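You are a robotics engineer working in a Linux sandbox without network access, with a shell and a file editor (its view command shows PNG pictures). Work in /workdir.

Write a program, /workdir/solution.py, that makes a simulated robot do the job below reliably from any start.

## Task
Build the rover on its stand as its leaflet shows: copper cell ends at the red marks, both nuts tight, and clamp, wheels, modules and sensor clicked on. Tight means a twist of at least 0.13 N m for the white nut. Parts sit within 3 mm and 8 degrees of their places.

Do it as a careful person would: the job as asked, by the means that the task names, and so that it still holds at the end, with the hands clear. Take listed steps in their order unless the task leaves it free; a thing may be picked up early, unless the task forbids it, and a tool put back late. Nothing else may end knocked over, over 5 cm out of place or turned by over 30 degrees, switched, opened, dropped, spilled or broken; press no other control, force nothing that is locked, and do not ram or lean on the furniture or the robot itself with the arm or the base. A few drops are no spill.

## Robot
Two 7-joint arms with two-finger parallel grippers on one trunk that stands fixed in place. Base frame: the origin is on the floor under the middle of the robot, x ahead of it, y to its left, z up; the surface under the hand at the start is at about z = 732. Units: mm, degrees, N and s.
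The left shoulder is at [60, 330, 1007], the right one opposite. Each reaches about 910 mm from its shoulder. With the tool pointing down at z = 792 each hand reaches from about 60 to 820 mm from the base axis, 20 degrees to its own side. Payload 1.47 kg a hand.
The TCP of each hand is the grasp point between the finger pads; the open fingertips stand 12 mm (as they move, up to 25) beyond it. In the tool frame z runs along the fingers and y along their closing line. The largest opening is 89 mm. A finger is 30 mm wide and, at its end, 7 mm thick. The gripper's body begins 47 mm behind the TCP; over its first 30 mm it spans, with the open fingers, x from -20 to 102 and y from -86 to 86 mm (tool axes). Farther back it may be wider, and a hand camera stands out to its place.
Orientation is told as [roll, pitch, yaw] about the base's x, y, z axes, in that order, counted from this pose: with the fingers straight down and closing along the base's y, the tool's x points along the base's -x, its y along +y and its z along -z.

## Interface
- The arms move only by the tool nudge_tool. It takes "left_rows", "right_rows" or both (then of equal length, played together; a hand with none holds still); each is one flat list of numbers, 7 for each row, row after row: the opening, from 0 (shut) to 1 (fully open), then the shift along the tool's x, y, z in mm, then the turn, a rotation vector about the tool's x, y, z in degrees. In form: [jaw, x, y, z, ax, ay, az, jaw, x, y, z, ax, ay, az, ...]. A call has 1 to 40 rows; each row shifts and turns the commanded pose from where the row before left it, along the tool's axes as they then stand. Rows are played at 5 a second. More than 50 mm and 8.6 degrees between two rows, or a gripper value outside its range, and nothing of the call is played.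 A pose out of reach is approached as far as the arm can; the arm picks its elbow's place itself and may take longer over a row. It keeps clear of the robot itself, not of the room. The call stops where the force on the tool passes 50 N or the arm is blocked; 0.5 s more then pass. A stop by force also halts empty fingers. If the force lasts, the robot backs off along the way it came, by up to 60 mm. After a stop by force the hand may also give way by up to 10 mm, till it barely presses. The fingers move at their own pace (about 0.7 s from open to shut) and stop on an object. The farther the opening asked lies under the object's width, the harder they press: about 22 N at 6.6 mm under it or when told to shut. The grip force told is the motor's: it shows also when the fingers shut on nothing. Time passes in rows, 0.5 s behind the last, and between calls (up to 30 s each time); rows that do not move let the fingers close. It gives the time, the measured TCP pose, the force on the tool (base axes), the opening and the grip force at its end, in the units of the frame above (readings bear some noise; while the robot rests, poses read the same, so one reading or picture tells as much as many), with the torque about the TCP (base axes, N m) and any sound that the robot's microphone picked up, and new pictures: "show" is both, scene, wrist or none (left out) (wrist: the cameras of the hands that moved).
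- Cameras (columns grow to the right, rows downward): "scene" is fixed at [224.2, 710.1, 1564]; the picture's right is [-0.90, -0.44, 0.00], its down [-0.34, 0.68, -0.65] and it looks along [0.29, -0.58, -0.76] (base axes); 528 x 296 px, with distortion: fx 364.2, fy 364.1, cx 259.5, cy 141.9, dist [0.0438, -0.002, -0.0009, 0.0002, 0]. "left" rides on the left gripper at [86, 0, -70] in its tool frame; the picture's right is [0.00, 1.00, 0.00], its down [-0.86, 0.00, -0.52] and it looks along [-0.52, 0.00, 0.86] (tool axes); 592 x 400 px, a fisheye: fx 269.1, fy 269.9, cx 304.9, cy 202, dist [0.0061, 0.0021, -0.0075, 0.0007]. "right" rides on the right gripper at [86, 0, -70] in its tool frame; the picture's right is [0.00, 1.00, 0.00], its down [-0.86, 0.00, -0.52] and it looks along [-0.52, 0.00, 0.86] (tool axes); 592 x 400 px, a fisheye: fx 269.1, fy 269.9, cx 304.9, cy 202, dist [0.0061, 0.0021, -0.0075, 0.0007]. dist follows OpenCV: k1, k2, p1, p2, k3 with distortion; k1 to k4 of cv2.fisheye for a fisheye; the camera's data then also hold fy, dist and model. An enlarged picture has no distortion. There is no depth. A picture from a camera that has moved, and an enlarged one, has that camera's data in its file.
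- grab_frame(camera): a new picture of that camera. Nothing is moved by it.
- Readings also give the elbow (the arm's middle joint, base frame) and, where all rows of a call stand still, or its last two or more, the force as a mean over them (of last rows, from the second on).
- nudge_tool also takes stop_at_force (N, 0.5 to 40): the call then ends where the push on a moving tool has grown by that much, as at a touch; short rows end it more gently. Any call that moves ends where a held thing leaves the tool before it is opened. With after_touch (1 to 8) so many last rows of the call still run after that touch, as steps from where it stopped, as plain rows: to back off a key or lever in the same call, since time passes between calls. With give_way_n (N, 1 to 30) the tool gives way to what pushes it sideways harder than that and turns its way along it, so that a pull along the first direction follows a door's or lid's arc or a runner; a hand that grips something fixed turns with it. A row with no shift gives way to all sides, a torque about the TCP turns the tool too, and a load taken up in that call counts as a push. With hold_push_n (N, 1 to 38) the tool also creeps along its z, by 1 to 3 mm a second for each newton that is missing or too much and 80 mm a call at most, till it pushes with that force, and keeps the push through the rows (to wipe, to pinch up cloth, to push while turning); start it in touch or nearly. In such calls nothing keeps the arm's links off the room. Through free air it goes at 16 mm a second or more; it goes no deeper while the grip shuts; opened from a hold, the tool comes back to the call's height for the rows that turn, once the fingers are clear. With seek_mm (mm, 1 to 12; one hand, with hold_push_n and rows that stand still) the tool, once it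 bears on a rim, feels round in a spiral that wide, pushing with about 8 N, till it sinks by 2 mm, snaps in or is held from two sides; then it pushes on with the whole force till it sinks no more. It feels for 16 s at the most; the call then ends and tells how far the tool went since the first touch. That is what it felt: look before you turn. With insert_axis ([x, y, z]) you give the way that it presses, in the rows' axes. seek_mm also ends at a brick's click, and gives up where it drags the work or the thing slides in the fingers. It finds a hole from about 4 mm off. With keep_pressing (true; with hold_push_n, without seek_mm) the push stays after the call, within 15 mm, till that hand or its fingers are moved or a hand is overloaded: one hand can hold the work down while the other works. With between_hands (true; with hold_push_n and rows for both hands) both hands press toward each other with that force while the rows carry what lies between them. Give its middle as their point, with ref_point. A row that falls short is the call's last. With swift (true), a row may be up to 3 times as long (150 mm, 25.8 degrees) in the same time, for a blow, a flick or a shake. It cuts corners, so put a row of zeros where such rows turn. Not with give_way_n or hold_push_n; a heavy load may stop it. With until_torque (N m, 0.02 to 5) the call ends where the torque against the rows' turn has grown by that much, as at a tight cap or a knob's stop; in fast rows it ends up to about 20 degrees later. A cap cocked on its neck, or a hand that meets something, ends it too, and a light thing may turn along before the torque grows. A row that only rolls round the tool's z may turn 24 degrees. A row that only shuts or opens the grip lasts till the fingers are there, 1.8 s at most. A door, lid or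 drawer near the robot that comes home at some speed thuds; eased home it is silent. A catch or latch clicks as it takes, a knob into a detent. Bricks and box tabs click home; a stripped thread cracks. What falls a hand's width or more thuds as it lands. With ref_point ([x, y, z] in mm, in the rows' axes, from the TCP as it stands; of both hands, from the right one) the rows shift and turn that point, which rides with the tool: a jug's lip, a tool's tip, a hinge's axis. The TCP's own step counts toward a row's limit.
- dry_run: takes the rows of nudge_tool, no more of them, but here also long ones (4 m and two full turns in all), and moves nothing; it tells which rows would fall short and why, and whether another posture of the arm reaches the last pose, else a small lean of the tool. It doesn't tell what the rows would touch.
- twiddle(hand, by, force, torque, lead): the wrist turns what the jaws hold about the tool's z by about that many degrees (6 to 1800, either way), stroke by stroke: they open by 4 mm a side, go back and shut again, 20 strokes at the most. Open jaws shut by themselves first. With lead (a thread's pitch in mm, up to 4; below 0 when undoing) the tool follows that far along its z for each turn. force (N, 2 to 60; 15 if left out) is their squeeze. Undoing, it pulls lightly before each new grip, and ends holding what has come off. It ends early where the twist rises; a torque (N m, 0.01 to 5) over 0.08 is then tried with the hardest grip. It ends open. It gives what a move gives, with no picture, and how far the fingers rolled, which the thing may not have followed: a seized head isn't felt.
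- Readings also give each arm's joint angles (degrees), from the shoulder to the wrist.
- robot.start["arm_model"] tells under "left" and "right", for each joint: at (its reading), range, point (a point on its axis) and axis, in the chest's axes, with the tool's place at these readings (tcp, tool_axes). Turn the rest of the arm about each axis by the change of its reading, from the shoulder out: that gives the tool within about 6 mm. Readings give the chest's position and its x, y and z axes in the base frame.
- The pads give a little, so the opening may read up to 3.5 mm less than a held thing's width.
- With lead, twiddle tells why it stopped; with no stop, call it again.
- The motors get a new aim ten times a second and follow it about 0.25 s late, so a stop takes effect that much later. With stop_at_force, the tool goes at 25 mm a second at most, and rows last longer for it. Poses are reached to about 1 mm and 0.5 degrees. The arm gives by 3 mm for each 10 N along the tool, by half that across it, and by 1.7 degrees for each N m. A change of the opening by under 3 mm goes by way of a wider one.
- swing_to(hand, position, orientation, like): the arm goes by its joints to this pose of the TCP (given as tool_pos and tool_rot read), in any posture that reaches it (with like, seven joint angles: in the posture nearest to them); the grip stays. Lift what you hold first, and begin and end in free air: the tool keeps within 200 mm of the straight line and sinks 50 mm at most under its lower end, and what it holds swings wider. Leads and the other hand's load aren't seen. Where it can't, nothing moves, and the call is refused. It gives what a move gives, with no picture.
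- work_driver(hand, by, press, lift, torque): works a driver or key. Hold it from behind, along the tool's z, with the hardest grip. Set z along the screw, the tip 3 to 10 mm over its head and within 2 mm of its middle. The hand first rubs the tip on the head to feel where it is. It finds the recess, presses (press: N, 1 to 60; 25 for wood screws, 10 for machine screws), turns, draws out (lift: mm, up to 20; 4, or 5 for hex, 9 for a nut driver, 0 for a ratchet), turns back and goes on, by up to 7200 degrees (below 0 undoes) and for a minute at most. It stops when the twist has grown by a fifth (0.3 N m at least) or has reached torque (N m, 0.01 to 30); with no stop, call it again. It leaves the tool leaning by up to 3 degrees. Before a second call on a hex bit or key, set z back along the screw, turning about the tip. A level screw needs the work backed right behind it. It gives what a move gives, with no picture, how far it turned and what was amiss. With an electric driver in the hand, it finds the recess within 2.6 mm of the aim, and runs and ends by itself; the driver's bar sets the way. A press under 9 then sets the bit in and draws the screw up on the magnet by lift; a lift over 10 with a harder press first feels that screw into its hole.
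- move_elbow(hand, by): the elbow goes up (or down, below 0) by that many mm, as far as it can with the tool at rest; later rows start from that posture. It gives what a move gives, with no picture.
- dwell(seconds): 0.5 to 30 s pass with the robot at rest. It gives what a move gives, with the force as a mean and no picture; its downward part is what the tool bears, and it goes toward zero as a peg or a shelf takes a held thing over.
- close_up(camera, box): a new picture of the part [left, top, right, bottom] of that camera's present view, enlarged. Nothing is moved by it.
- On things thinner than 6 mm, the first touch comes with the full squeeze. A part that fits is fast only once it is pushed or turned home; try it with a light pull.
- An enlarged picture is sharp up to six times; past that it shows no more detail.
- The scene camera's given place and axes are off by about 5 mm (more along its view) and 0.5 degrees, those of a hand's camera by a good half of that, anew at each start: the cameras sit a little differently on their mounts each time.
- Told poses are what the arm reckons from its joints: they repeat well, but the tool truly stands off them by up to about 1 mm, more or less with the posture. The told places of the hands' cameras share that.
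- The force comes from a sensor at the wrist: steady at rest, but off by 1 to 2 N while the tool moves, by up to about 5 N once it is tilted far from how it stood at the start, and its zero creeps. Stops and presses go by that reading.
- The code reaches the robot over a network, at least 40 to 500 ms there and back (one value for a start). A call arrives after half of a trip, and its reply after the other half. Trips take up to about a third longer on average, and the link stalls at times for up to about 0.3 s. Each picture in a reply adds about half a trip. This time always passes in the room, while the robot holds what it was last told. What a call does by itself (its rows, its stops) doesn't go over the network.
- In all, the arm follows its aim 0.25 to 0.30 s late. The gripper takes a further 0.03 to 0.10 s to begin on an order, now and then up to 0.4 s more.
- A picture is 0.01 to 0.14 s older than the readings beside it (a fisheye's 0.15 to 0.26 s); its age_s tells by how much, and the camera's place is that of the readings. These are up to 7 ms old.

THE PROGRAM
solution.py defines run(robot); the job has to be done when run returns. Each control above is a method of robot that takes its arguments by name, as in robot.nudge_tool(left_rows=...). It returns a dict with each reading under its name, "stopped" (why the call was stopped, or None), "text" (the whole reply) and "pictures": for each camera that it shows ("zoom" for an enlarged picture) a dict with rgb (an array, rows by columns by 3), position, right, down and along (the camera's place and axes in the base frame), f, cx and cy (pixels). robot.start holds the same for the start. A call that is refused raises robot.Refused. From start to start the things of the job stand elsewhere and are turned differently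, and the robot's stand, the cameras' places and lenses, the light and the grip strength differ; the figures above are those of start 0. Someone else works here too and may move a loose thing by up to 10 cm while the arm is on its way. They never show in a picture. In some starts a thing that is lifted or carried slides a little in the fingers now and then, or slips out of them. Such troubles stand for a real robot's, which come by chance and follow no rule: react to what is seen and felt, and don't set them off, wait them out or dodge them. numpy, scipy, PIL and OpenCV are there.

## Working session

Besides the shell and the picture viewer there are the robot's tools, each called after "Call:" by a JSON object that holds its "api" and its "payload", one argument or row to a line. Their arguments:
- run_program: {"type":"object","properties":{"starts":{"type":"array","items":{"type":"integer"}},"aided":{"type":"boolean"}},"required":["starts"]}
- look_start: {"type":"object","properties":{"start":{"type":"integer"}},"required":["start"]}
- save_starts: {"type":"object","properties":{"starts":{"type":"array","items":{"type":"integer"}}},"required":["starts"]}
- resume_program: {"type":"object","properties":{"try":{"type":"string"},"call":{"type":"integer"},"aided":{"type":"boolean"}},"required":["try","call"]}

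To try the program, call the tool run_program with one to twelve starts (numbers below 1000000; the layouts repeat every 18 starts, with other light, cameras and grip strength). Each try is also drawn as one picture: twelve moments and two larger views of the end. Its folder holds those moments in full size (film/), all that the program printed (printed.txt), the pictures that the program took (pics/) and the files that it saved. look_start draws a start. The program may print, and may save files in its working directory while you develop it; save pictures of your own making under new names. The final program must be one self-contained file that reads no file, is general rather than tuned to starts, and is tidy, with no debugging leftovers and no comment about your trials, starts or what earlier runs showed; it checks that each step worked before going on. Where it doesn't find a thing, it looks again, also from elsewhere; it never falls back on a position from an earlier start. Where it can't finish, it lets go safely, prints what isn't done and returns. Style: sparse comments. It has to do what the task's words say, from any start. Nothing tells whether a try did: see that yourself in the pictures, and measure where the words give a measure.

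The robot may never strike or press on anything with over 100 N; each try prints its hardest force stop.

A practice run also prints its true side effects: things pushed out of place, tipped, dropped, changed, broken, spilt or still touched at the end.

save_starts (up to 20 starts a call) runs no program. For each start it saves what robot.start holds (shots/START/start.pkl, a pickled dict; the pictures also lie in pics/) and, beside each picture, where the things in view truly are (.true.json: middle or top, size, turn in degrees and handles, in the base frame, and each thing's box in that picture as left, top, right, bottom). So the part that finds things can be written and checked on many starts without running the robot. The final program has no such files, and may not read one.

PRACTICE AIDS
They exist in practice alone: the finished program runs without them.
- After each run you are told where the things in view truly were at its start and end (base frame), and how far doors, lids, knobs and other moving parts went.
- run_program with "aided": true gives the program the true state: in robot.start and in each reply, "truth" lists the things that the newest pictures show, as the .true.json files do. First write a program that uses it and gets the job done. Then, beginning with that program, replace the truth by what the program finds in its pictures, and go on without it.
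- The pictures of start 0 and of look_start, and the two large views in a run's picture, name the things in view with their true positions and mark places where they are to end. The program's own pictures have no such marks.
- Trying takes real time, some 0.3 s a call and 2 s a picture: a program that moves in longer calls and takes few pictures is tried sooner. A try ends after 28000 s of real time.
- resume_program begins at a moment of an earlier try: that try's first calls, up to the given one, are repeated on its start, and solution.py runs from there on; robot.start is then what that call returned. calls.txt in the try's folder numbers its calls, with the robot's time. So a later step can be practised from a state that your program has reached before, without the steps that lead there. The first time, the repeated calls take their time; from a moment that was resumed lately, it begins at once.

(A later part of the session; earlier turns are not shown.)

```bash
cd /workdir; cat src/k_work.py src/l_build.py
```

```text
# ---------------------------------------------------------------- handling parts

class Handler(Bench):
    """Takes, carries and fits parts."""

    def hover(self, part, tool, width):
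        top = apply(part.pose, part.kind.corners)[:, 2].max()
        tips = apply(tool, [(x, 0, tip_depth(width)) for x in both(15)])[:, 2].min()
        return max(38.0, top - tips + 14)

    def pick(self, job, part, grasp):
        hand, kind, others = self.hand, part.kind, self.neighbours(part)
        tool = grasp.pose @ grasp.grip
        rise, back = self.hover(part, tool, grasp.width), (Z - tool[:3, 1] * tool[2, 1]) / (1 - tool[2, 1] ** 2)
        hand.opening = grasp.opening
        self.travel(shifted(tool, back * rise))
        view = hand.look(box_points(kind.shape, grasp.pose, 7))
        part.pose = self.confirm(part, grasp.pose, view, others)
        tool = part.pose @ grasp.grip
        aim = hand.command(view, tool)
        hand.move(shifted(aim, back * (rise - 8)))
        if hand.move(*(shifted(aim, back * z) for z in (4, 2, 0)), stop_at_force=5)["stopped"]:
            raise Trouble(f"the fingers met something beside the {kind.name}")
        offset = (inverse(tool) @ hand.pose)[:3, 3] * (1, 0, 1)
        hand.set_opening(max(grasp.width - 10, 0))
        if not grasp.width - 4.5 < hand.gap < grasp.width + 2.5:
            hand.set_opening(grasp.opening)
            raise Trouble(f"the fingers did not close on the {kind.name}")
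        self.held, self.grip, self.width = part, grasp.grip @ frame(offset), grasp.width
        if not self.on_stud(job, part):
            out = self.way_out(part, tool)
            hand.move(shifted(aim, 2 * Z), shifted(aim, out + 4 * Z), shifted(aim, out + rise * Z), step=15)
            self.check_hold()

    def way_out(self, part, tool):
        """The level shift that brings a part on the table out from under the rover."""
        roof, around, points = Obstacles(self.room, self.assembly()), self.obstacles(part), part.kind.points
        if part.bottom > self.floor + 12 or roof.gaps(part.pose, points, roof.tight)[0] > -12:
            return np.zeros(3)
        beside = Obstacles(self.room, [(other.kind.shape, other.pose) for other in self.loose() if other is not part])
        shifts = np.array([turn(Z * yaw)[0] * length for length in range(3, 60, 3) for yaw in range(0, 360, 15)])
        poses, further = (np.array([shifted(part.pose, shift + unit(shift) * more + 4 * Z) for shift in shifts]) for more in (0, 3))
        cost = (np.linalg.norm(shifts, axis=1) + 200 * (roof.gaps(poses, points, roof.tight)[0] < -12) + 60 * (beside.gaps(further, points, beside.tight)[0] < 0)
                + np.minimum(5 * around.cost(further @ inverse(part.pose) @ tool, self.width), 80))
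        return (further[cost.argmin()] - part.pose)[:3, 3] * (1, 1, 0)

    def confirm(self, part, pose, view, others):
        """The pose of an inspected part as it shows from the hand that is about to take it."""
        kind = part.kind
        if view.hides(apply(pose, kind.points), others).mean() > 0.7:
            return pose
        if colour_match(kind, pose, view, 4, others)[0][0] < 0.3:
            raise Lost(part, "has gone")
        fit = fit_near(kind, pose, view, others)
        if fit.quality < 0.42:
            raise Trouble(f"the {kind.name} has shifted")
        fit = Fit(kind.shape, fit.pose, [view, part.view], loose_freedoms(kind, fit.pose, view, 1, 3, 1, 2), others, search=False)
        return laid_flat(kind, fit, view, others, self.floor).pose

    def check_hold(self):
        part = self.held
        part.pose = self.hand.pose @ inverse(self.grip)
        if self.hand.gap < max(self.width - 5, 3):
            self.held = None
            raise Lost(part, "slipped out of the fingers")

    def carry(self, goal):
        try:
            self.travel(goal)
        finally:
            self.check_hold()

    def sight_held(self, view):
        """Corrects the grip from a picture of the held part."""
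        kind, best = self.held.kind, None
        pivot = shifted(view.tool, view.tool[:3, 2] * (tip_depth(self.width) - 3))
        pose = view.tool @ inverse(self.grip)
        for slide, spread in ((0, dict(x=0.5, z=0.6, b=2.5)), (2, dict(x=0.6, z=2.5, b=6))):
            free = without_spin(kind, pose, freedoms(view.tool[:3, :3], **spread, y=0.5, a=0.7, c=0.7))
            free[:, :3] += np.radians(np.cross(free[:, 3:], (pose - pivot)[:3, 3]))
            fit = Fit(kind.shape, shifted(pose, slide * view.tool[:3, 2]), [view], free, self.assembly())
            if best is None or fit.quality > best.quality + 0.06:
                best = fit
        if best.quality < 0.33:
            raise Trouble(f"the {kind.name} sits askew in the fingers")
        self.grip = inverse(best.pose) @ view.tool
        return best.pose

    def withdraw(self, opening, rise):
        hand = self.hand
        hand.set_opening(min(opening, OPEN))
        hand.reach(shifted(hand.aim, 5 * Z), shifted(hand.aim, rise * Z), step=12)

    def put_down(self, goal, sighted=True):
        hand, part, kind = self.hand, self.held, self.held.kind
        self.carry(shifted(clear_of_table(goal @ self.grip, self.width, self.floor), 25 * Z))
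        view = hand.look(box_points(kind.shape, part.pose, 6))
        if sighted:
            self.sight_held(view)
        part.pose = kind.resting(goal[:3, :3], np.r_[apply(goal, kind.middle)[:2], self.floor])
        aim = hand.command(view, clear_of_table(part.pose @ self.grip, self.width, self.floor))
        rise = self.hover(part, aim, self.width)
        hand.move(shifted(aim, 14 * Z))
        hand.move(*(shifted(aim, z * Z) for z in (3, 2, 1, 0, -0.6)), stop_at_force=3)
        self.check_hold()
        may_topple = part.bottom > self.floor + 2 or not sighted or kind not in (MOTOR, WHEEL)
        part.pose, self.held = kind.settled(part.pose, self.floor), None
        self.withdraw(self.width + 10, rise)
        if may_topple and not self.identify(part):
            raise Lost(part, "did not stay where it was laid")

    def shove(self, part):
        """Pushes a part that cannot be taken into the open, if there is a way; it then has to be found again."""
        push = Planner(self, part, self.hands).shoving()
        if push:
            hand, start, end = push
            self.use(hand)
            hand.opening = 0
            self.travel(shifted(start, Z * self.hover(part, start, 0)))
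            if not hand.move(start, step=5, stop_at_force=4)["stopped"]:
                hand.move(end, step=4, stop_at_force=5)
                part.pose = shifted(part.pose, (hand.pose - start)[:3, 3] * (0.7, 0.7, 0))
            raise Lost(part, "had to be pushed clear")

    def base_fit(self, job, view):
        """The job's seat as a view shows it."""
        base = job.base and job.base.part
        shape, pose = (base.kind.shape, self.chassis @ base.fitted) if base else (CHASSIS, self.chassis)
        fit = Fit(shape, pose, [view], freedoms(x=0.7, y=0.7, c=0.5, z=0.15), self.assembly(base)[1:])
        if fit.quality < 0.35:
            wide = Fit(shape, pose, [view], freedoms(x=4, y=4, c=2.5, z=0.5, a=0.5, b=0.5), self.assembly(base)[1:])
            fit = wide if wide.quality > 0.5 else fit
        if fit.quality > 0.5:
            level = shifted(fit.pose, Z * (pose - fit.pose)[2, 3])
            if base:
                base.fitted = inverse(self.chassis) @ level
            else:
                self.play = inverse(self.hand.chassis) @ level
        return (fit.pose if fit.quality > 0.35 else pose) @ job.seat

    def line_up(self, view, goal, way):
        hand = self.hand
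        hand.move(hand.command(view, goal), step=4)
        for _ in range(2):
            error = twist_between(hand.pose, goal)
            if np.linalg.norm(np.cross(error[:3], way)) < 0.5:
                break
            hand.move(moved(hand.aim, 0.7 * error))

    def bring_to_seat(self, job, way):
        """Lines the held part up just short of its seat, and gives the tool's pose at the end of its way."""
        hand, kind, seat, planned = self.hand, job.kind, self.seat_of(job), self.grip
        self.carry(shifted(seat @ self.grip, -way * (job.depth + STANDOFF)))
        view = hand.look([*box_points(kind.shape, self.held.pose, 3), *box_points(kind.shape, seat, 25)])
        view.covers.append((kind.shape, self.sight_held(view)))
        shift, swing = apart(planned, self.grip)
        if shift > 5 or swing > 8:
            raise Trouble(f"the {kind.name} has slid in the fingers")
        goal = shifted(self.base_fit(job, view) @ self.grip, -job.drop * way)
        self.line_up(view, shifted(goal, -way * (job.depth - job.drop + 3)), way)
        return goal

    def push_home(self, job, goal, way):
        """Whether the held part went on as far as it should."""
        hand, snaps = self.hand, self.link.snaps

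        def short():
            self.check_hold()
            return (goal - hand.pose)[:3, 3] @ way

        allowed = THREAD + 1.3 if job.kind is NUT else 1.2
        hand.move(shifted(hand.aim, way * (short() + 0.7 * (not job.drop))), step=1.3, stop_at_force=5)
        if self.link.snaps == snaps and short() > allowed:
            hand.press(way, 9, seek_mm=3)
        if job.clicks:
            return self.click(way, snaps)
        if not job.drop and job.kind is not NUT:
            hand.press(way, 8)
        return short() < allowed + 0.3

    def click(self, way, snaps):
        for force in (8, 16, 25):
            if self.link.snaps == snaps:
                self.hand.press(way, force)
        return self.link.snaps > snaps

    def insert(self, job):
        """Puts the held part on its seat, and gives that seat as it was last seen."""
        way = self.chassis[:3, :3] @ job.way
        for _ in range(3):
            goal = self.bring_to_seat(job, way)
            if self.push_home(job, goal, way):
                return goal @ inverse(self.grip)
            self.hand.reach(shifted(goal, -way * (job.depth - job.drop + STANDOFF)), step=4)
        raise Trouble(f"the {job.name} did not go on")

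    def on_stud(self, job, part):
        """Whether the part is a nut that stands on the job's stud. Its thread may have caught, so it must not be lifted."""
        offset = apply(inverse(self.seat_of(job)), part.pose[:3, 3])
        return part.kind is job.kind is NUT and part.pose[2, 2] > 0.98 and np.hypot(*offset[:2]) < 2.5 and -2 < offset[2] < THREAD + 2

    def attach(self, job):
        hand, part = self.hand, self.held
        seat = frame(np.r_[part.middle[:2], self.seat_of(job)[2, 3]]) if self.on_stud(job, part) else self.insert(job)
        part.pose, self.held = hand.pose @ inverse(self.grip), None
        firm = job.kind is not NUT or self.tighten(seat)
        self.withdraw(max(self.width + 5, hand.opening), 45)
        if not firm:
            raise Trouble(f"the {job.name} did not come tight")
        if not job.clicks and not self.sight_seated(job, part):
            if not self.identify(part):
                raise Lost(part, "did not stay on its seat")
            if not job.kind.lies_at(part.pose, self.seat_of(job)):
                raise Trouble(f"the {job.name} sits askew")

    def tighten(self, seat):
        """Whether the nut in the fingers could be turned until it was tight.

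        Between turns the fingertips go as low on the nut as the deck's sockets allow."""
        hand, low = self.hand, seat[:3, 3] + Z * (9.3 + tip_depth(self.width))
        for _ in range(12):
            lead = 0.8 if hand.pose[2, 3] > low[2] + 2 else 0.2
            stopped = self.link.call("twiddle", hand=hand.name, by=360, force=15, torque=0.2, lead=lead)["stopped"]
            hand.aim, hand.opening = hand.pose, hand.gap
            if "torque" in (stopped or ""):
                return True
            if hand.gap < self.width + 4:
                hand.set_opening(self.width + 11)
                low = low - 0.4 * Z
            hand.move(frame(low, hand.aim[:3, :3]), step=2, stop_at_force=5)
        return False

    def sight_seated(self, job, part):
        """Whether a picture shows the part on its seat; its pose becomes what the picture shows."""
        kind = job.kind
        view = self.hand.look(box_points(kind.shape, self.seat_of(job), 25))
        view.covers.append((kind.shape, self.seat_of(job)))
        seat = self.base_fit(job, view)
        view.covers.pop()
        axes = np.column_stack([np.cross(job.way, X), X, -job.way])
        free = without_spin(kind, seat, freedoms(self.chassis[:3, :3] @ axes, z=2, a=2.5, b=2.5, x=0.4, y=0.4, c=0.7))
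        fit = Fit(kind.shape, seat, [view], free, self.assembly())
        part.pose, part.view = fit.pose, view
        return fit.quality > 0.35 and kind.lies_at(fit.pose, seat)


# ---------------------------------------------------------------- the job

def spacing(part, kind, pose):
    """The level distance from a part to another kind of part at a pose."""
    ours, theirs = (apply(T, sort.points[::3])[:, :2] for sort, T in ((part.kind, part.pose), (kind, pose)))
    return np.linalg.norm(ours[:, None] - theirs, axis=-1).min()


class Builder(Handler):
    def aside(self, part, hands):
        planner = Planner(self, part, hands)
        grasps = (planner.moving(part.pose, up) for up in sorted(part.kind.ups, key=lambda up: part.kind.tilt(up, part.pose[2, :3])))
        return next(filter(None, grasps), None)

    def route(self, job, part, hands):
        return Planner(self, part, hands).route(job, part.pose)

    def choose(self, job):
        """The next part to take for a job, a way to plan its grasp, and that grasp. It may be one that is in the way.

        A part that has fallen onto the rover goes first."""
        parts = [part for part in self.loose(job.kind) if np.isfinite(Planner(self, part).seat_costs(job).min())]
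        found = [(part, grasp) for part in parts for grasp in [self.route(job, part, self.hands)] if grasp]
        if found:
            part, grasp = min(found, key=lambda pair: pair[1].cost - 20 * (pair[0].bottom > self.floor + STAND - 5))
            return part, partial(self.route, job), grasp
        if parts and parts[0].propped:
            self.shove(parts[0])
        places = [part.pose for part in parts] or [self.seat_of(job)]
        gaps = {other: min(spacing(other, job.kind, pose) + 99 * (pose is other.pose) for pose in places) for other in self.loose()}
        for other in sorted(gaps, key=gaps.get):
            grasp = gaps[other] < 70 and self.aside(other, self.hands)
            if grasp:
                return other, self.aside, grasp
        if parts:
            self.shove(parts[0])
            raise Lost(parts[0], "cannot be taken as it seems to lie")
        if gaps and min(gaps.values()) < 30:
            self.shove(min(gaps, key=gaps.get))
        raise Trouble(f"the seat of the {job.name} is blocked")

    def take(self, job):
        """Picks up the part that a job needs moved next."""
        part, plan, grasp = self.choose(job)
        self.use(grasp.hand)
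        for other in self.loose():
            if other is not part and other.view is None and spacing(other, part.kind, part.pose) < 30:
                with suppress(Trouble):
                    self.inspect(other, split_yaw(self.hand.aim)[0])
        for _ in range(3):
            self.use(grasp.hand)
            if not self.inspect(part, split_yaw(grasp.pose @ grasp.grip)[0] + 40 * grasp.hand.side) and not self.identify(part):
                raise Lost(part, "is not where it was")
            grasp = plan(part, [self.hand]) or plan(part, self.hands)
            if grasp is None:
                break
            if grasp.hand is self.hand:
                self.pick(job, part, grasp)
                return grasp
        raise Trouble(f"the {part.kind.name} cannot be taken where it lies")

    def read_mark(self, job):
        """Turns a cell's seat so that its copper end comes to the red mark."""
        seat = self.seat_of(job)
        self.use_nearer_hand(seat[:3, 3])
        self.look_from_above(seat[:3, 3], 175, heading(self.chassis[:3, 0]) + 180 * (self.hand.side > 0))
        view = self.hand.look(box_points(CELL.shape, seat, 35))
        seat = self.base_fit(job, view)
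        marks = np.array([[(x, y, z - job.seat[2, 3]) for x in np.linspace(-3, 3, 7)] for y, z in ((27.4, 14.3), (16, 2.7))])
        ahead, behind = (redness(view, apply(seat, marks * (1, side, 1))) for side in (1, -1))
        if abs(ahead - behind) < 0.2:
            raise Trouble(f"the red mark for {job.name} was not made out")
        if behind > ahead:
            job.seat = job.seat @ frame(axes=turn(Z * 180))

    def fit_part(self, job):
        if not self.loose(job.kind):
            self.look_for(job.kind)
        if not self.loose(job.kind):
            raise Trouble(f"no {job.kind.name} was found")
        if job.kind is CELL:
            self.read_mark(job)
        part = self.fallen_home(job) or self.put_on(job)
        job.part, part.fitted = part, inverse(self.chassis) @ self.seat_of(job)

    def fallen_home(self, job):
        """A part that already lies on a seat where it needs no push or turn."""
        if not job.clicks and job.kind is not NUT:
            return next((part for part in self.loose(job.kind) if job.kind.lies_at(part.pose, self.seat_of(job))), None)

    def put_on(self, job):
        for _ in range(7):
            grasp, part = self.take(job), self.held
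            if grasp.goal is None or self.on_stud(job, part):
                self.attach(job)
                return part
            self.put_down(grasp.goal)
        raise Trouble(f"the {job.kind.name} would not lie as needed")

    def lay_aside(self):
        part = self.held
        planner, grasp = Planner(self, part), Grasp(0, self.hand, part.pose, self.grip, self.width, OPEN)
        found = planner.laying(grasp, *planner.places(part.kind.level(part.pose[:3, :3])[2], part.middle), 1)
        if not found:
            raise Trouble(f"there is no room to lay the {part.kind.name} down")
        self.put_down(found[0].goal, sighted=False)

    def stand_clear(self):
        """After trouble: lifts the hand and lays down what it holds."""
        hand = self.hand
        hand.aim = hand.pose
        hand.play([STILL] * 2)
        if self.held:
            self.check_hold()
        hand.move(shifted(hand.aim, Z * np.clip(TABLE_HEIGHT + 110 - hand.aim[2, 3], 0, 50)), step=12)
        if hand.contorted:
            self.park()
        if self.held:
            self.check_hold()
            self.lay_aside()

    def persist(self, name, step, tries):
        """Carries out a step; after trouble it stands clear, looks for what was lost and tries again."""
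        trouble = None
        for _ in range(tries):
            try:
                if trouble:
                    self.stand_clear()
                while self.lost:
                    part = self.lost.pop()
                    self.look_for(part.kind, part.middle)
                return step()
            except (Trouble, ValueError) as new:
                trouble = new
                print(f"{name}: {trouble}")
                self.hand.setbacks.append(self.hand.goal)
                if isinstance(trouble, Lost):
                    self.parts.remove(trouble.part)
                    self.lost.append(trouble.part)
                    self.ruled_out = []
        raise trouble

    def retire(self):
        """Lays down what is held and takes the hand away."""
        for _ in range(3):
            with suppress(Trouble, ValueError):
                self.stand_clear()
                return self.park()


def run(robot):
    builder, jobs = Builder(robot), leaflet()
    try:
        builder.persist("survey", builder.survey, 4)
        for job in jobs:
            builder.persist(job.name, partial(builder.fit_part, job), 12)
        print("The rover is built.")
    except (Trouble, ValueError) as trouble:
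        print(f"Stopped, as {trouble}. Not done:", ", ".join(job.name for job in jobs if job.part is None))
    finally:
        builder.retire()
```

```bash
cd /workdir; cat dev/wrap.py; cat dev/mk.sh; cat dev/lg.sh; cat dev/m.py; cat dev/sum.py
```

```text
# ======== DEV ONLY ========
import os, sys, time, pickle, re, traceback, resource
np.set_printoptions(precision=2,suppress=True,linewidth=200)
_LOG=open('log.txt','w'); _S={'t':0,'n':0,'calls':0,'pics':0}
def log(*a): print('%6.1f'%_S['t'],*a,file=_LOG,flush=True)
def _draw(view,items,name,step=0.8,size=560):
    im=(255*np.clip(view.image/np.percentile(view.image,99.5),0,1)**0.7).astype(np.uint8)[:,:,::-1].copy()
    for k,(s,T) in enumerate(items):
        p,t,n=visible_edges(s,T,view,step,[it for j,it in enumerate(items) if j!=k])
        for u,v in view.project(p): cv2.circle(im,(int(round(u*16)),int(round(v*16))),10,(0,255,0),-1,cv2.LINE_AA,4)
    _S['n']+=1; cv2.putText(im,'%d %s'%(_S['n'],name),(3,18),0,0.6,(0,255,255),2)
    cv2.imwrite('v%03d.jpg'%_S['n'],im,[cv2.IMWRITE_JPEG_QUALITY,88]); return 'v%03d'%_S['n']
def _keep(view,**more):
    pickle.dump(dict(lens=view.lens,rgb=view.rgb,camera=view.camera,tool=view.tool,gap=view.gap,balance=view.balance,**more),open('v%03d.pkl'%_S['n'],'wb'))
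def _wrap(cls,name):
    old=getattr(cls,name)
    def deco(f): setattr(cls,name,lambda self,*a,**k: f(old,self,*a,**k))
    return deco
def _names(things):
    nm={id(k.shape):k.name for k in KINDS}
    return [(nm.get(id(s),'chassis'),T) for s,T in things]
@_wrap(Hand,'view')
def _(old,self,picture):
    v=old(self,picture); v.rgb=picture['rgb']; v.gap=self.gap; v.balance=self.balance; return v
@_wrap(Link,'call')
def _(old,self,control,**k):
    r=old(self,control,**k); _S['calls']+=1; _S['t']=r.get('time_s',_S['t'])
    if r.get('truth'): _S['truth']=r['truth']
    o=' '.join('%s=%s'%(a[:5],b) for a,b in k.items() if not a.endswith('_rows') and a not in('position','orientation','like','box','camera','insert_axis'))
    if control not in('close_up','grab_frame'):
        h='left' if 'left_rows' in k or k.get('hand')=='left' else 'right'
        extra=[l for l in r['text'].split('\n') if not re.match(r'(left_|right_|chest|time_s|\w+ joints allow)',l) and l.strip()]
        if o or r['stopped'] or VERBOSE or 'heard' in r['text']: log('   #%d'%_S['calls'],control[:5],o,np.array(r[h+'_tool_pos']),'F',np.array(r[h+'_force']),'gap',r[h+'_finger_gap'],'|',re.sub(r'; the commanded pose.*|the force on the tool changed by|as much as was|\(\w+ hand\)','',' / '.join(extra))[:400])
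    return r
def _rel(A,B):
    D=inverse(A)@B; return np.r_[D[:3,3],turn_of(D[:3,:3])]
_F=[]; _fit=Fit.__init__
def _finit(self,*a,**k): _fit(self,*a,**k); _F.append(self); del _F[:-6]
Fit.__init__=_finit
def _qs(n): return [round(float(f.quality),2) for f in _F[-n:]]
@_wrap(Bench,'get_bearings')
def _(old,self,pose):
    old(self,pose); h=self.hand; log('bearings',h.name,'mount',_rel(np.eye(4),h.mount),'chassis',h.chassis[:3,3],turn_of(h.chassis[:3,:3]),h.balance)
@_wrap(Bench,'search')
def _(old,self,*a,**k):
    n=list(self.parts); r=old(self,*a,**k); log('search',[(p.kind.name,*p.middle.round().astype(int).tolist()) for p in self.parts if p not in n]); return r
@_wrap(Bench,'inspect')
def _(old,self,part,*a):
    before=part.pose; look=self.hand.look; seen=[]
    self.hand.look=lambda *a: seen.append(look(*a)) or seen[-1]
    r=None
    try: r=old(self,part,*a); return r
    finally:
        del self.hand.look
        if seen: log('inspect' if r else 'NOT inspected',part.kind.name,part.middle,'up',part.pose[2,:3],'moved',np.round(apart(before,part.pose),1),_qs(2),_draw(seen[-1],[(part.kind.shape,part.pose)],'inspect')); _keep(seen[-1],kind=part.kind.name,pose=before,others=_names(self.neighbours(part)))
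@_wrap(Handler,'confirm')
def _(old,self,part,pose,view,others):
    new=pose
    try: new=old(self,part,pose,view,others); return new
    finally: log('confirm',_rel(pose,new),_qs(3),_draw(view,[(part.kind.shape,new)],'confirm')); _keep(view,kind=part.kind.name,pose=pose,others=_names(others))
@_wrap(Handler,'pick')
def _(old,self,job,part,g):
    lean=lambda T:round(np.degrees(np.arctan2(T[2,0],-T[2,2])))
    log('PICK #%d'%_S['calls'],part.kind.name,g.hand.name,'cost %.1f w %.0f open %.0f lean'%(g.cost,g.width,g.opening),lean(g.pose@g.grip),'' if g.goal is None else ('to',lean(g.goal@g.grip),g.goal[:3,3].round()))
    old(self,job,part,g); log('  picked gap',self.hand.gap,'force',self.hand.reading('grasp_force'))
@_wrap(Handler,'sight_held')
def _(old,self,view):
    g=self.grip; kind=self.held.kind
    try: return old(self,view)
    finally: log('held',_rel(g,self.grip),_qs(2),_draw(view,[(kind.shape,view.tool@inverse(self.grip))],'held')); _keep(view,kind=kind.name,pose=view.tool@inverse(g),others=_names(self.assembly()))
@_wrap(Handler,'base_fit')
def _(old,self,job,view):
    was=self.seat_of(job); seat=old(self,job,view); base=seat@inverse(job.seat)
    log('base',_rel(was@inverse(job.seat),base),'play',_rel(np.eye(4),self.play)[[0,1,5]],_qs(1),_draw(view,[(job.base.kind.shape if job.base else CHASSIS,base)],'base')); return seat
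@_wrap(Handler,'line_up')
def _(old,self,view,goal,way):
    c=_S['calls']; old(self,view,goal,way); log('lined',twist_between(self.hand.pose,goal),_S['calls']-c,'goal',goal[:3,3])
@_wrap(Handler,'push_home')
def _(old,self,job,goal,way):
    r=old(self,job,goal,way); C=inverse(self.chassis); log('PUSHED' if r else 'NOT HOME',twist_between(C@goal,C@self.hand.pose)); return r
@_wrap(Handler,'sight_seated')
def _(old,self,job,part):
    base=self.base_fit; seen=[]
    self.base_fit=lambda *a: seen.append(base(*a)) or seen[-1]
    r=old(self,job,part); del self.base_fit; C=inverse(self.chassis); M=frame(part.kind.middle)
    log('SEATED' if r else 'NOT SEATED',job.name,twist_between(C@seen[-1]@M,C@part.pose@M),_qs(1),_draw(part.view,[(part.kind.shape,part.pose)],'verify')); _keep(part.view,kind=part.kind.name,pose=self.seat_of(job),others=_names(self.assembly())); return r
@_wrap(Bench,'identify')
def _(old,self,part,*more):
    look=Hand.look; seen=[]; before=part.pose
    Hand.look=lambda *a: seen.append(look(*a)) or seen[-1]
    try: r=old(self,part,*more)
    finally: Hand.look=look
    for v in seen: n=_draw(v,[(part.kind.shape,part.pose)],'identify'); _keep(v,kind=part.kind.name,pose=before,others=_names(self.neighbours(part)))
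    log('IDENTIFY',r,part.kind.name,part.middle,'up',part.pose[2,:3],'top',round(_S.get('top',0),1),'q',_S.get('q'),'truth',_truth(self,part),n); return r
def _truth(b,part):
    ts=[t for t in _S.get('truth',[]) if part.kind.name in t['name'] and 'centre' in t]
    return min((np.array(t['centre'],float) for t in ts),key=lambda c:np.linalg.norm(c-part.middle),default=None)
@_wrap(Locator,'fit')
def _(old,self):
    t=time.process_time(); r=old(self); _S['top']=self.floor+self.lifts[-1]; _S['q']='%.2f %.0fs'%(r.quality if r else 0,time.process_time()-t); return r
@_wrap(Handler,'way_out')
def _(old,self,*a):
    r=old(self,*a)
    if r.any(): log('WAY OUT',r)
    return r
@_wrap(Handler,'shove')
def _(old,self,part):
    log('SHOVE',part.kind.name,part.middle,'up',part.pose[2,:3]); return old(self,part)
@_wrap(Bench,'find')
def _(old,self,kind,views,near):
    for v in views: n=_draw(v,[],'find'); _keep(v,kind=kind.name,pose=np.eye(4),others=_names(self.things()))
    log('FIND',kind.name,n,'near',near); return old(self,kind,views,near)
_redness=redness
def redness(*a): r=_redness(*a); log('red %.2f'%r); return r
@_wrap(Builder,'persist')
def _(old,self,name,step,tries):
    if name!='survey': save_state(self,_S['jobs'](),_S['calls'])
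    _S['job']=name; log('=====',name,'#%d'%_S['calls'],'cpu %.0f'%time.process_time(),'rss',resource.getrusage(0).ru_maxrss//1000); return old(self,name,step,tries)
_print=print
def print(*a,**k):
    if 'file' not in k: log('PRINT',*a)
    if 'file' not in k and isinstance(sys.exc_info()[1],ValueError): log(traceback.format_exc())
    _print(*a,**k)
_leaflet=leaflet
def leaflet():
    jobs=_leaflet(); _S['jobs']=lambda: jobs; return jobs
def _known():
    k={n:v for n,v in globals().items() if isinstance(v,(Kind,Shape)) or (isinstance(v,type) and v.__module__==Bench.__module__)}
    k.update({'shape '+x.name:x.shape for x in KINDS}); return k
def save_state(b,jobs,name):
    ids={id(v):n for n,v in _known().items()}; ids[id(b.link.robot)]='robot'
    class P(pickle.Pickler):
        def persistent_id(self,o): return 'none' if isinstance(o,View) else ids.get(id(o))
    r=b.link.readings; b.link.readings={k:v for k,v in r.items() if k!='pictures'}
    import gzip
    with gzip.open('state_%s.gz'%name,'wb',1) as f: P(f).dump((b,[(j.part,j.seat) for j in jobs],{k:v for k,v in _S.items() if k!="jobs"}))
    b.link.readings=r
def load_state(robot,path,jobs):
    import gzip
    k=_known(); k['robot']=robot; k['none']=None
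    class U(pickle.Unpickler):
        def persistent_load(self,n): return k[n]
    b,parts,s=U(gzip.open(path,'rb')).load(); _S.update(s)
    for j,p in zip(jobs,parts): j.part,j.seat=p
    return b
@_wrap(Hand,'reach')
def _(old,self,*path,**k):
    try: return old(self,*path,**k)
    except Trouble:
        log('REACH',twist_between(self.pose,path[-1]),path[-1][:3,3],self.reading('joint angles'),self.arm.solve(path[-1]),self.link.readings['text'][-300:]); raise
_run=run
def run(robot):
    try: main(robot)
    except Exception: log(traceback.format_exc()); print('CRASH',traceback.format_exc()[-300:])
#!/bin/bash
# mk.sh [main] : dev build; no argument: final build
cd /workdir; if [ -z "$1" ]; then cat src/*.py > solution.py; else cat src/*.py dev/wrap.py dev/$1.py > solution.py; fi; python3 -m py_compile solution.py && wc -l solution.py
#!/bin/bash
# lg.sh run start from to [width]
f=/workdir/runs/$(printf %03d $1)_start$2/log.txt
sed -n "/$3/,/$4/p" $f | grep -v "^chest\|joints allow\|^left_\|^right_\|^$" | sed -e 's/stopped in row [0-9]* *: */STOP /; s/  */ /g' | cut -c1-${5:-170}
import sys,cv2,numpy as np
cols,size=int(sys.argv[1]),int(sys.argv[2]); ims=[]; d=''
for a in sys.argv[3:]:
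    if ':' in a: d,a=a.split(':'); d='runs/%03d_start%s/'%(int(d.split('_')[0]),d.split('_')[1])
    f=d+'v%03d.jpg'%int(a) if a.isdigit() else d+'pics/%03d_zoom.png'%int(a[1:]) if a[0]=='z' and a[1:].isdigit() else a
    im=cv2.imread(f); s=size/max(im.shape[:2]); im=cv2.resize(im,None,fx=s,fy=s,interpolation=cv2.INTER_AREA)
    ims.append(cv2.copyMakeBorder(im,0,size-im.shape[0],0,size-im.shape[1],0))
while len(ims)%cols: ims.append(ims[0]*0)
cv2.imwrite('/tmp/a.png',np.vstack([np.hstack(ims[i:i+cols]) for i in range(0,len(ims),cols)]))
import sys,re,glob
# short digest of a run's logs
for f in sorted(glob.glob('/workdir/runs/%03d_start*/log.txt'%int(sys.argv[1])),key=lambda f:int(re.search(r'start(\d+)',f)[1])):
    s=re.search(r'start(\d+)',f)[1]
    if len(sys.argv)>2 and s not in sys.argv[2:]: continue
    job=''; out=[]; last=''
    for l in open(f):
        l=re.sub(r' +',' ',l.strip()).replace('[ ','[')
        m=re.match(r'[\d.]+ ===== (.*) #',l)
        if m: job=m[1]
        v=re.search(r'v\d\d\d',l); last=v[0] if v else last
        if 'PRINT' in l and 'PRINT t ' not in l and 'is built' not in l: out.append(l.split('PRINT ')[1][:70]+' '+last)
        elif 'NOT ' in l: out.append(job+': '+l.split(' ',1)[1][:90])
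        elif ' held [' in l:
            x=[float(a) for a in re.search(r'\[(.*?)\]',l)[1].split()]
            if abs(x[0])>1.5 or abs(x[2])>2 or abs(x[4])>3: out.append('%s: slid x%.1f z%.1f b%.0f %s'%(job,x[0],x[2],x[4],last))
        elif 'seek_' in l and job!='clamp': out.append(job+': seek '+(re.search(r'touch: (\[.*?\])',l) or [0,'-'])[1])
        elif re.search(r'heard: (?!snap)',l): out.append(job+': '+re.search(r'heard: [^/]*',l)[0])
        elif 'Traceback' in l or 'Error' in l: out.append(l[:100])
    print(s,'|',' ; '.join(out))
```

```bash
cd /workdir; grep -v "^  \|^$" runs/020_start59/log.txt | cut -c1-170 | tail -120
```

```text
 112.1 search [('deck', 718, -44, 745), ('wheel', 480, 188, 740), ('wheel', 580, 228, 740), ('motor', 688, 174, 749), ('motor', 632, 90, 749), ('holder', 456, 10, 739), (
 112.1 ===== left motor #58 cpu 10 rss 338
 125.8 inspect motor [686.96 174.33 748.69] up [ 0. -0.  1.] moved [1.5 5.2] [0.7, 0.67] v001
 125.8 PICK #60 motor left cost 6.7 w 64 open 77 lean -10 ('to', 65, array([680., 154., 742.]))
 137.6 confirm [-0.26  0.47 -0.01  0.02 -0.02 -0.03] [0.65, 0.62, 0.64] v002
 142.3    #65 nudge stop_=5 [681.3 178.  757.1] F [ 0.3  0.2 -0.1] gap 76.8 | 
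 145.8   picked gap 64.0 force 18.6
 156.6 held [ 0.1  -0.2  -0.75 -0.14  0.66  0.12] [0.65, 0.53] v003
 160.8    #72 nudge stop_=3 [680.8 175.7 756.3] F [-0.5 -0.1  2.1] gap 64.0 | 
 171.2 inspect motor [680.61 172.47 742.97] up [-0.01 -1.    0.01] moved [3.2 1.1] [0.63, 0.61] v004
 171.2 PICK #76 motor left cost 0.0 w 18 open 31 lean -1 
 175.3 confirm [-0.26 -0.36  0.15 -2.06 -0.44 -0.61] [0.72, 0.63, 0.7] v005
 179.8    #80 nudge stop_=5 [682.9 165.3 765.3] F [ 0.1 -0.2  0.1] gap 30.8 | 
 183.1   picked gap 18.0 force 20.0
 187.6 held [ 0.19 -0.07 -0.32 -0.04  0.01 -0.04] [0.68, 0.69] v006
 187.6 base [-0.02 -0.27 -0.1  -0.    0.   -0.01] play [-0.02 -0.27 -0.01] [0.74] v007
 189.7 lined [-0.08 -0.38  0.34  0.04  0.03 -0.01] 1 goal [633.44  -1.61 801.2 ]
 192.3    #86 nudge stop_=5 [634.   -1.7 791.6] F [-0.3  0.2  2.3] gap 18.0 | 
 194.2    #87 nudge hold_=8 [634.5  -2.  791.2] F [-3.4  1.8  8.2] gap 18.0 | 
 194.2 PUSHED [ 0.01  0.49 -0.84 -0.07  0.16 -0.29]
 199.2 base [-0.29 -0.59 -0.01  0.   -0.    0.1 ] play [-0.31 -0.85  0.1 ] [0.77] v008
 199.2 SEATED left motor [ 0.38  0.31  0.14  0.31 -0.08 -0.17] [0.75] v009
 199.2 ===== right motor #91 cpu 14 rss 338
 203.6 inspect motor [631.92  91.36 748.7 ] up [-0.  0.  1.] moved [1.4 7.2] [0.65, 0.62] v010
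 203.6 PICK #93 motor left cost 4.5 w 64 open 77 lean 60 ('to', -15, array([612., 164., 742.]))
 209.1 confirm [ 0.29  0.58 -0.01 -0.03  0.    0.28] [0.78, 0.58, 0.72] v011
 213.8    #97 nudge stop_=5 [635.6 100.6 757.1] F [-0.6  0.1  0.2] gap 76.8 | 
 217.3   picked gap 64.0 force 18.2
 221.2 held [ 0.46 -0.16 -0.64 -0.01 -0.1  -0.09] [0.76, 0.77] v012
 225.3    #103 nudge stop_=3 [624.1 144.2 758.8] F [0.4 0.  0.6] gap 64.0 | stopped in row 6 :   asked
 231.7 inspect motor [622.13 146.97 742.87] up [0.   1.   0.01] moved [3.4 0.7] [0.67, 0.62] v013
 231.7 PICK #107 motor left cost 0.0 w 18 open 31 lean 0 
 235.7 confirm [ 0.    0.44  0.41  1.2  -0.08 -1.  ] [0.75, 0.65, 0.72] v014
 240.2    #111 nudge stop_=5 [621.9 154.2 764.6] F [ 0.   0.  -0.1] gap 30.8 | 
 243.5   picked gap 18.0 force 19.7
 252.0 held [-0.45 -0.16 -0.35 -0.35  0.25 -0.54] [0.75, 0.75] v015
 252.0 base [ 0.33 -0.04  0.16 -0.    0.   -0.07] play [ 0.03 -0.9   0.03] [0.69] v016
 255.2 lined [-0.02  0.46  0.41  0.1   0.24 -0.17] 2 goal [566.56  -2.15 800.6 ]
 257.9    #118 nudge stop_=5 [567.3  -2.8 791.3] F [0.2 0.3 1.4] gap 18.0 | 
 259.7    #119 nudge hold_=8 [567.7  -3.1 790.9] F [-1.2  0.8  7.8] gap 18.0 | 
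 259.7 PUSHED [ 0.85  0.34 -0.21  0.34  0.11  0.17]
 264.7 base [ 0.24  1.03  0.09 -0.    0.   -0.91] play [ 0.27  0.14 -0.88] [0.69] v017
 264.7 SEATED right motor [-0.4   0.09  0.02 -0.83  0.81 -0.2 ] [0.72] v018
 264.7 ===== clamp #123 cpu 18 rss 338
 273.3 inspect clamp [507.7  107.59 736.58] up [-0.  0.  1.] moved [5.3 0.3] [0.91, 0.9] v019
 273.3 PICK #125 clamp left cost 0.0 w 16 open 29 lean 0 
 277.2 confirm [-0.04 -0.34  0.03  0.01 -0.04  0.08] [0.96, 0.9, 0.93] v020
 281.7    #129 nudge stop_=5 [496.9 101.8 758.5] F [0.1 0.3 0.1] gap 28.8 | 
 285.0   picked gap 16.0 force 20.1
 290.9 held [ 0.37 -0.07  1.02 -0.02 -0.14 -0.06] [0.72, 0.74] v021
 290.9 base [ 0.05 -0.26  0.18 -0.    0.   -0.06] play [ 0.31 -0.13 -0.95] [0.69] v022
 292.8 lined [ 0.19  0.06 -0.39  0.02 -0.07 -0.03] 1 goal [614.27   0.63 818.09]
 296.0    #135 nudge stop_=5 [614.7   0.1 806.4] F [-1.3  0.7  2.7] gap 16.0 | 
 297.9    #136 nudge hold_=8 [614.5   0.4 805.6] F [-3.8  2.6  8.3] gap 16.0 | heard: snap
 297.9 PUSHED [-0.04 -0.37  0.09 -0.17 -0.02  0.03]
 302.9 ===== left wheel #139 cpu 19 rss 338
 313.7 inspect deck [719.56 -44.84 745.9 ] up [-0.01 -0.02  1.  ] moved [1.4 2.6] [0.47, 0.68] v023
 313.7 PICK #143 deck right cost 3.4 w 14 open 27 lean 15 ('to', 16, array([600., 130., 732.]))
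 317.5 confirm [ 0.07  0.13  0.46  0.2  -0.07  0.01] [0.68, 0.72, 0.69] v024
 321.9    #147 nudge stop_=5 [714.1 -48.3 773.6] F [1.2 0.8 3.2] gap 27.6 | 
 325.3   picked gap 15.6 force 19.6
 329.8 held [ 0.53 -0.54 -0.23 -0.61 -0.5  -0.93] [0.58, 0.58] v025
 333.9    #153 nudge stop_=3 [603.6 124.6 765.8] F [2.1 0.  0.4] gap 15.6 | 
 383.1 Traceback (most recent call last):
numpy._core._exceptions._ArrayMemoryError: Unable to allocate 247. GiB for an array with shape (51255, 215741, 3) and data type float64
 383.1 PRINT CRASH ~~~~~~~~~~~~^^^^^^^^^^^^^^^^^^^^^^^^^^^^^^^^^^^^^
numpy._core._exceptions._ArrayMemoryError: Unable to allocate 247. GiB for an array with shape (51255, 215741, 3) and data type float64
```

```bash
cd /workdir; dev/lg.sh 20 62 "===== cell 2" "Stopped" 190 | head -150; ls runs/020_start62 | head -30; cat runs/020_start62/printed.txt
```

```text
 560.0 ===== cell 2 #261 cpu 40 rss 338
 567.5 base [-0.05 -0.31 0.05 0. 0. -0.01] play [ 0.54 -0.36 0.14] [0.8] v060
 567.5 red 0.00
 567.5 red 0.97
 581.0 inspect cell [ 469.54 -191.77 746.29] up [-0. -0.02 1. ] moved [2.3 0.5] [0.83, 0.83] v061
 581.0 PICK #267 cell right cost 0.2 w 50 open 63 lean 0 
 583.8 confirm [-0.33 0.27 -0.76 0.25 -0. -0.09] [0.83, 0.82, 0.72] v062
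 588.1 #271 nudge stop_=5 [ 470.5 -191.8 770. ] F [ 0. 0. -0.4] gap 62.7 | 
 591.6 picked gap 48.6 force 23.0
 598.5 held [-0.35 0.25 0.59 -0.1 0. -0.04] [0.77, 0.79] v063
 598.5 base [ 0.58 0.77 0.12 -0.01 0. 0.28] play [ 0.54 -0.36 0.14] [0.37] v064
 600.6 lined [-0.39 -0.18 -0.58 0.02 -0.21 0.27] 1 goal [600.03 -67.91 805.34]
 603.4 #277 nudge stop_=5 [601. -68.1 796.4] F [0.2 0.2 1.2] gap 48.6 | 
 603.4 PUSHED [-0.37 0.16 1.17 -0.1 -0.02 -0.17]
 607.0 base [ 0.33 1.67 0.26 0. -0. -0.06] play [ 0.54 -0.36 0.14] [0.43] v065
 607.0 SEATED cell 2 [-0.73 -0.56 2.49 0.15 0. -0.1 ] [0.77] v066
 607.0 ===== cell 3 #280 cpu 42 rss 338
 609.9 base [ 0.03 1.61 0.2 0. -0. -0. ] play [ 0.54 -0.36 0.14] [0.44] v067
 609.9 red 0.90
 609.9 red 0.00
 613.9 inspect cell [ 422.76 -100.39 741.71] up [-0. 0. 1.] moved [1.6 0. ] [0.8, 0.7] v068
 617.3 inspect cell [470.52 -75.54 746.77] up [ 0. -0. 1.] moved [3. 0.8] [0.78, 0.78] v069
 617.3 PICK #286 cell right cost 0.8 w 50 open 63 lean -15 
 620.9 confirm [-0.61 -0.46 -1.1 -1.21 0. -0.73] [0.78, 0.82, 0.57] v070
 625.2 #290 nudge stop_=5 [471.5 -70. 769.5] F [ 0.1 0. -0.1] gap 62.7 | 
 628.8 picked gap 48.6 force 23.1
 631.8 held [-0.59 -0.74 0.81 0.4 -0. -0.4 ] [0.76, 0.8] v071
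 631.8 base [ 0.73 0.61 0.11 0. -0. -0.08] play [ 0.54 -0.36 0.14] [0.48] v072
 636.4 lined [-0.08 -0.82 0.32 0.13 -0.21 0.06] 3 goal [599.07 -85.43 804.98]
 639.0 #298 nudge stop_=5 [600.5 -85.6 796.2] F [ 1. -0.1 1.7] gap 48.6 | 
 639.0 PUSHED [-0.49 0.65 0.86 -0.11 -0.02 -0.16]
 642.7 base [ 0.05 1.34 0.21 -0. 0. 0. ] play [ 0.54 -0.36 0.14] [0.48] v073
 642.7 NOT SEATED cell 3 [-0.53 0.54 3.84 -0.65 -0.01 0.48] [0.59] v074
 660.1 IDENTIFY True cell [601.08 -83.29 771.4 ] up [0. 0. 1.] top 779.8 q 0.56 14s truth None v077
 660.1 PRINT cell 3: the cell 3 sits askew
 680.4 base [ 0.16 1.82 0.28 -0. 0. 0.2 ] play [ 0.54 -0.36 0.14] [0.38] v078
 680.4 red 0.50
 680.4 red 0.00
 680.4 SHOVE cell [601.08 -83.29 771.4 ] up [0. 0. 1.]
 689.4 #313 nudge stop_=4 [557.8 -95.8 797.3] F [ 0. -0.3 -0.2] gap 0.0 | 
 691.0 #314 nudge stop_=5 [563.1 -94. 797.4] F [-0.3 -0.1 -0.1] gap 0.0 | STOP asked
 691.0 PRINT cell 3: the cell had to be pushed clear
 697.4 FIND cell v079 near [604.29 -82. 771.4 ]
 710.8 IDENTIFY True cell [601.7 -82.42 770.78] up [ 0. -0.01 1. ] top 775.8 q 0.68 14s truth None v082
 727.0 base [ 0.66 1.48 0.21 0.01 -0. -0.65] play [ 0.54 -0.36 0.14] [0.45] v083
 727.0 red 0.52
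 727.0 red 0.00
 727.0 SHOVE cell [601.7 -82.42 770.78] up [ 0. -0.01 1. ]
 727.0 PRINT cell 3: the cell cannot be taken as it seems to lie
 735.3 FIND cell v084 near [601.7 -82.42 770.78]
 753.6 IDENTIFY True cell [600.62 -82.31 771.91] up [ 0. -0. 1.] top 775.8 q 0.67 16s truth None v087
 775.9 base [ 0.51 1.51 0.08 0.01 -0. -0.61] play [ 0.54 -0.36 0.14] [0.47] v088
 775.9 red 0.60
 775.9 red 0.00
 775.9 SHOVE cell [600.62 -82.31 771.91] up [ 0. -0. 1.]
 785.0 #340 nudge stop_=4 [643. -94.4 797.7] F [-0.2 0. -0.1] gap 0.0 | 
 786.8 #341 nudge stop_=5 [635.9 -93.3 799.9] F [ 1.4 0. -0.2] gap 0.0 | STOP asked
 786.8 PRINT cell 3: the cell had to be pushed clear
 792.9 FIND cell v089 near [595.22 -81.51 771.91]
 804.6 IDENTIFY True cell [599.84 -81.58 771.34] up [ 0. -0.02 1. ] top 775.8 q 0.67 13s truth None v092
 823.7 base [-0.99 -0.05 0.19 0.02 -0. -0.68] play [ 0.54 -0.36 0.14] [0.51] v093
 823.7 red 0.59
 823.7 red 0.00
 823.7 SHOVE cell [599.84 -81.58 771.34] up [ 0. -0.02 1. ]
 834.0 #355 nudge stop_=4 [ 562. -104.9 800.7] F [-0.1 0. 0. ] gap 0.0 | 
 837.2 #356 nudge stop_=5 [598.6 -84.3 800. ] F [ 0. 0. -0.1] gap 0.0 | 
 837.2 PRINT cell 3: the cell had to be pushed clear
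 844.8 FIND cell v094 near [625.2 -67.47 771.34]
 858.4 IDENTIFY True cell [599.92 -81.36 771.28] up [ 0. -0.01 1. ] top 775.8 q 0.63 15s truth None v097
 877.8 base [-0.15 0.08 0.09 0. -0. -0.09] play [ 0.54 -0.36 0.14] [0.51] v098
 877.8 red 0.57
 877.8 red 0.00
 877.8 SHOVE cell [599.92 -81.36 771.28] up [ 0. -0.01 1. ]
 886.1 #370 nudge stop_=4 [ 562.1 -103. 801. ] F [-0.2 0. -0.3] gap 0.0 | 
 889.3 #371 nudge stop_=5 [598.3 -82.2 800.9] F [-0.2 0. -0.3] gap 0.0 | 
 889.3 PRINT cell 3: the cell had to be pushed clear
 897.7 FIND cell v099 near [624.93 -66.13 771.28]
 911.1 IDENTIFY True cell [599.65 -81.14 771.22] up [0. 0. 1.] top 775.8 q 0.70 14s truth None v102
 930.3 base [-0.04 0.34 0.09 0. -0. -0.08] play [ 0.54 -0.36 0.14] [0.51] v103
 930.3 red 0.57
 930.3 red 0.00
 930.3 SHOVE cell [599.65 -81.14 771.22] up [0. 0. 1.]
 939.9 #385 nudge stop_=4 [642.9 -93.9 796.7] F [ 0. 0. -0.1] gap 0.0 | 
 941.5 #386 nudge stop_=5 [636.8 -92.6 796.9] F [ 1.5 0. -0.2] gap 0.0 | STOP asked
 941.5 PRINT cell 3: the cell had to be pushed clear
 951.0 FIND cell v104 near [595.58 -80.7 771.22]
 964.7 IDENTIFY True cell [599.76 -81.01 771.99] up [-0. 0. 1.] top 775.8 q 0.67 13s truth None v107
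 982.8 base [-0.19 -0.56 0.06 0. -0. -0. ] play [ 0.54 -0.36 0.14] [0.5] v108
 982.8 red 0.57
 982.8 red 0.00
 982.8 SHOVE cell [599.76 -81.01 771.99] up [-0. 0. 1.]
 991.2 #400 nudge stop_=4 [556.6 -81.8 799.2] F [-0.1 0.1 -0.2] gap 0.0 | 
 992.7 #401 nudge stop_=5 [562.3 -81. 798.8] F [-0.7 0. -0.4] gap 0.0 | STOP asked
 992.7 PRINT cell 3: the cell had to be pushed clear
 998.8 FIND cell v109 near [603.78 -80.38 771.99]
1010.6 IDENTIFY True cell [601.84 -81.23 771.33] up [ 0. -0.01 1. ] top 775.8 q 0.71 12s truth None v112
1027.1 base [ 1.46 1.79 0.1 -0. 0. 0.04] play [ 0.54 -0.36 0.14] [0.47] v113
1027.1 red 0.67
1027.1 red 0.00
1027.1 SHOVE cell [601.84 -81.23 771.33] up [ 0. -0.01 1. ]
1035.4 #415 nudge stop_=4 [646.3 -81.4 797.3] F [ 0.1 0.2 -0.1] gap 0.0 | 
1037.2 #416 nudge stop_=5 [637.8 -81.8 798. ] F [ 0.5 0. -0.3] gap 0.0 | STOP asked
1037.2 PRINT cell 3: the cell had to be pushed clear
1043.0 FIND cell v114 near [595.75 -81.13 771.33]
1054.8 IDENTIFY True cell [600.23 -81.54 771.24] up [ 0. -0.01 1. ] top 775.8 q 0.72 12s truth None v117
1071.7 base [ 0.11 0.04 0.1 0. -0. -0.01] play [ 0.54 -0.36 0.14] [0.49] v118
1071.7 red 0.56
1071.7 red 0.00
1071.7 SHOVE cell [600.23 -81.54 771.24] up [ 0. -0.01 1. ]
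1078.9 #430 nudge stop_=4 [ 571.7 -111.3 800.4] F [-0.1 0.3 -0.1] gap 0.0 | 
1081.8 #431 nudge stop_=5 [596.9 -86.8 800.5] F [-0.1 0.1 -0.2] gap 0.0 | 
1081.8 PRINT cell 3: the cell had to be pushed clear
1088.9 FIND cell v119 near [617.78 -63.99 771.24]
1101.6 IDENTIFY True cell [600.26 -81.16 771.6 ] up [-0. 0.01 1. ] top 775.8 q 0.57 13s truth None v122
1119.5 base [ 0.12 -0.02 0.32 0. -0. -0.12] play [ 0.54 -0.36 0.14] [0.5] v123
1119.5 red 0.57
1119.5 red 0.00
1119.5 SHOVE cell [600.26 -81.16 771.6 ] up [-0. 0.01 1. ]
1128.9 #445 nudge stop_=4 [617.4 -51.3 800.5] F [0. 0.1 0. ] gap 0.0 | 
1132.1 #446 nudge stop_=5 [596.7 -87.2 800.8] F [ 0. 0.1 -0.3] gap 0.0 | 
1132.1 PRINT cell 3: the cell had to be pushed clear
1138.7 FIND cell v124 near [ 585.03 -105.68 771.6 ]
1150.7 IDENTIFY True cell [600.03 -81.38 771.2 ] up [0. 0. 1.] top 775.8 q 0.70 17s truth None v127
1172.4 base [ 1.23 0.04 0.09 0. -0. -0.1 ] play [ 0.54 -0.36 0.14] [0.47] v128
1172.4 red 0.68
1172.4 red 0.00
1172.4 SHOVE cell [600.03 -81.38 771.2 ] up [0. 0. 1.]
1184.2 #461 swing hand=right [ 379.6 -420. 1049.7] F [ 0. 0.1 -0.2] gap 88.9 | 
1192.2 #463 nudge stop_=4 [554.3 -93.6 794.4] F [ 0.4 -0.9 -0.6] gap 0.0 | 
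1193.7 #464 nudge stop_=5 [558.5 -92.8 796.4] F [1.6 0.5 1.8] gap 0.0 | STOP asked
1193.7 PRINT cell 3: the cell had to be pushed clear
1193.7 PRINT Stopped, as the cell had to be pushed clear. Not done: cell 3, cell 4, deck, rear nut, front nut, driver, controller, sensor
calls.txt
film
film.png
log.txt
pics
printed.txt
solution.py
state_125.gz
state_160.gz
state_190.gz
state_220.gz
state_241.gz
state_261.gz
state_280.gz
state_57.gz
state_94.gz
v001.jpg
v001.pkl
v002.jpg
v002.pkl
v003.jpg
v003.pkl
v004.jpg
v004.pkl
v005.jpg
v005.pkl
v006.jpg
v006.pkl
v007.jpg
v007.pkl
cell 3: the cell 3 sits askew
cell 3: the cell had to be pushed clear
cell 3: the cell cannot be taken as it seems to lie
cell 3: the cell had to be pushed clear
cell 3: the cell had to be pushed clear
cell 3: the cell had to be pushed clear
cell 3: the cell had to be pushed clear
cell 3: the cell had to be pushed clear
cell 3: the cell had to be pushed clear
cell 3: the cell had to be pushed clear
cell 3: the cell had to be pushed clear
cell 3: the cell had to be pushed clear
Stopped, as the cell had to be pushed clear. Not done: cell 3, cell 4, deck, rear nut, front nut, driver, controller, sensor
t 1202.7 calls 468 cpu 229
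```

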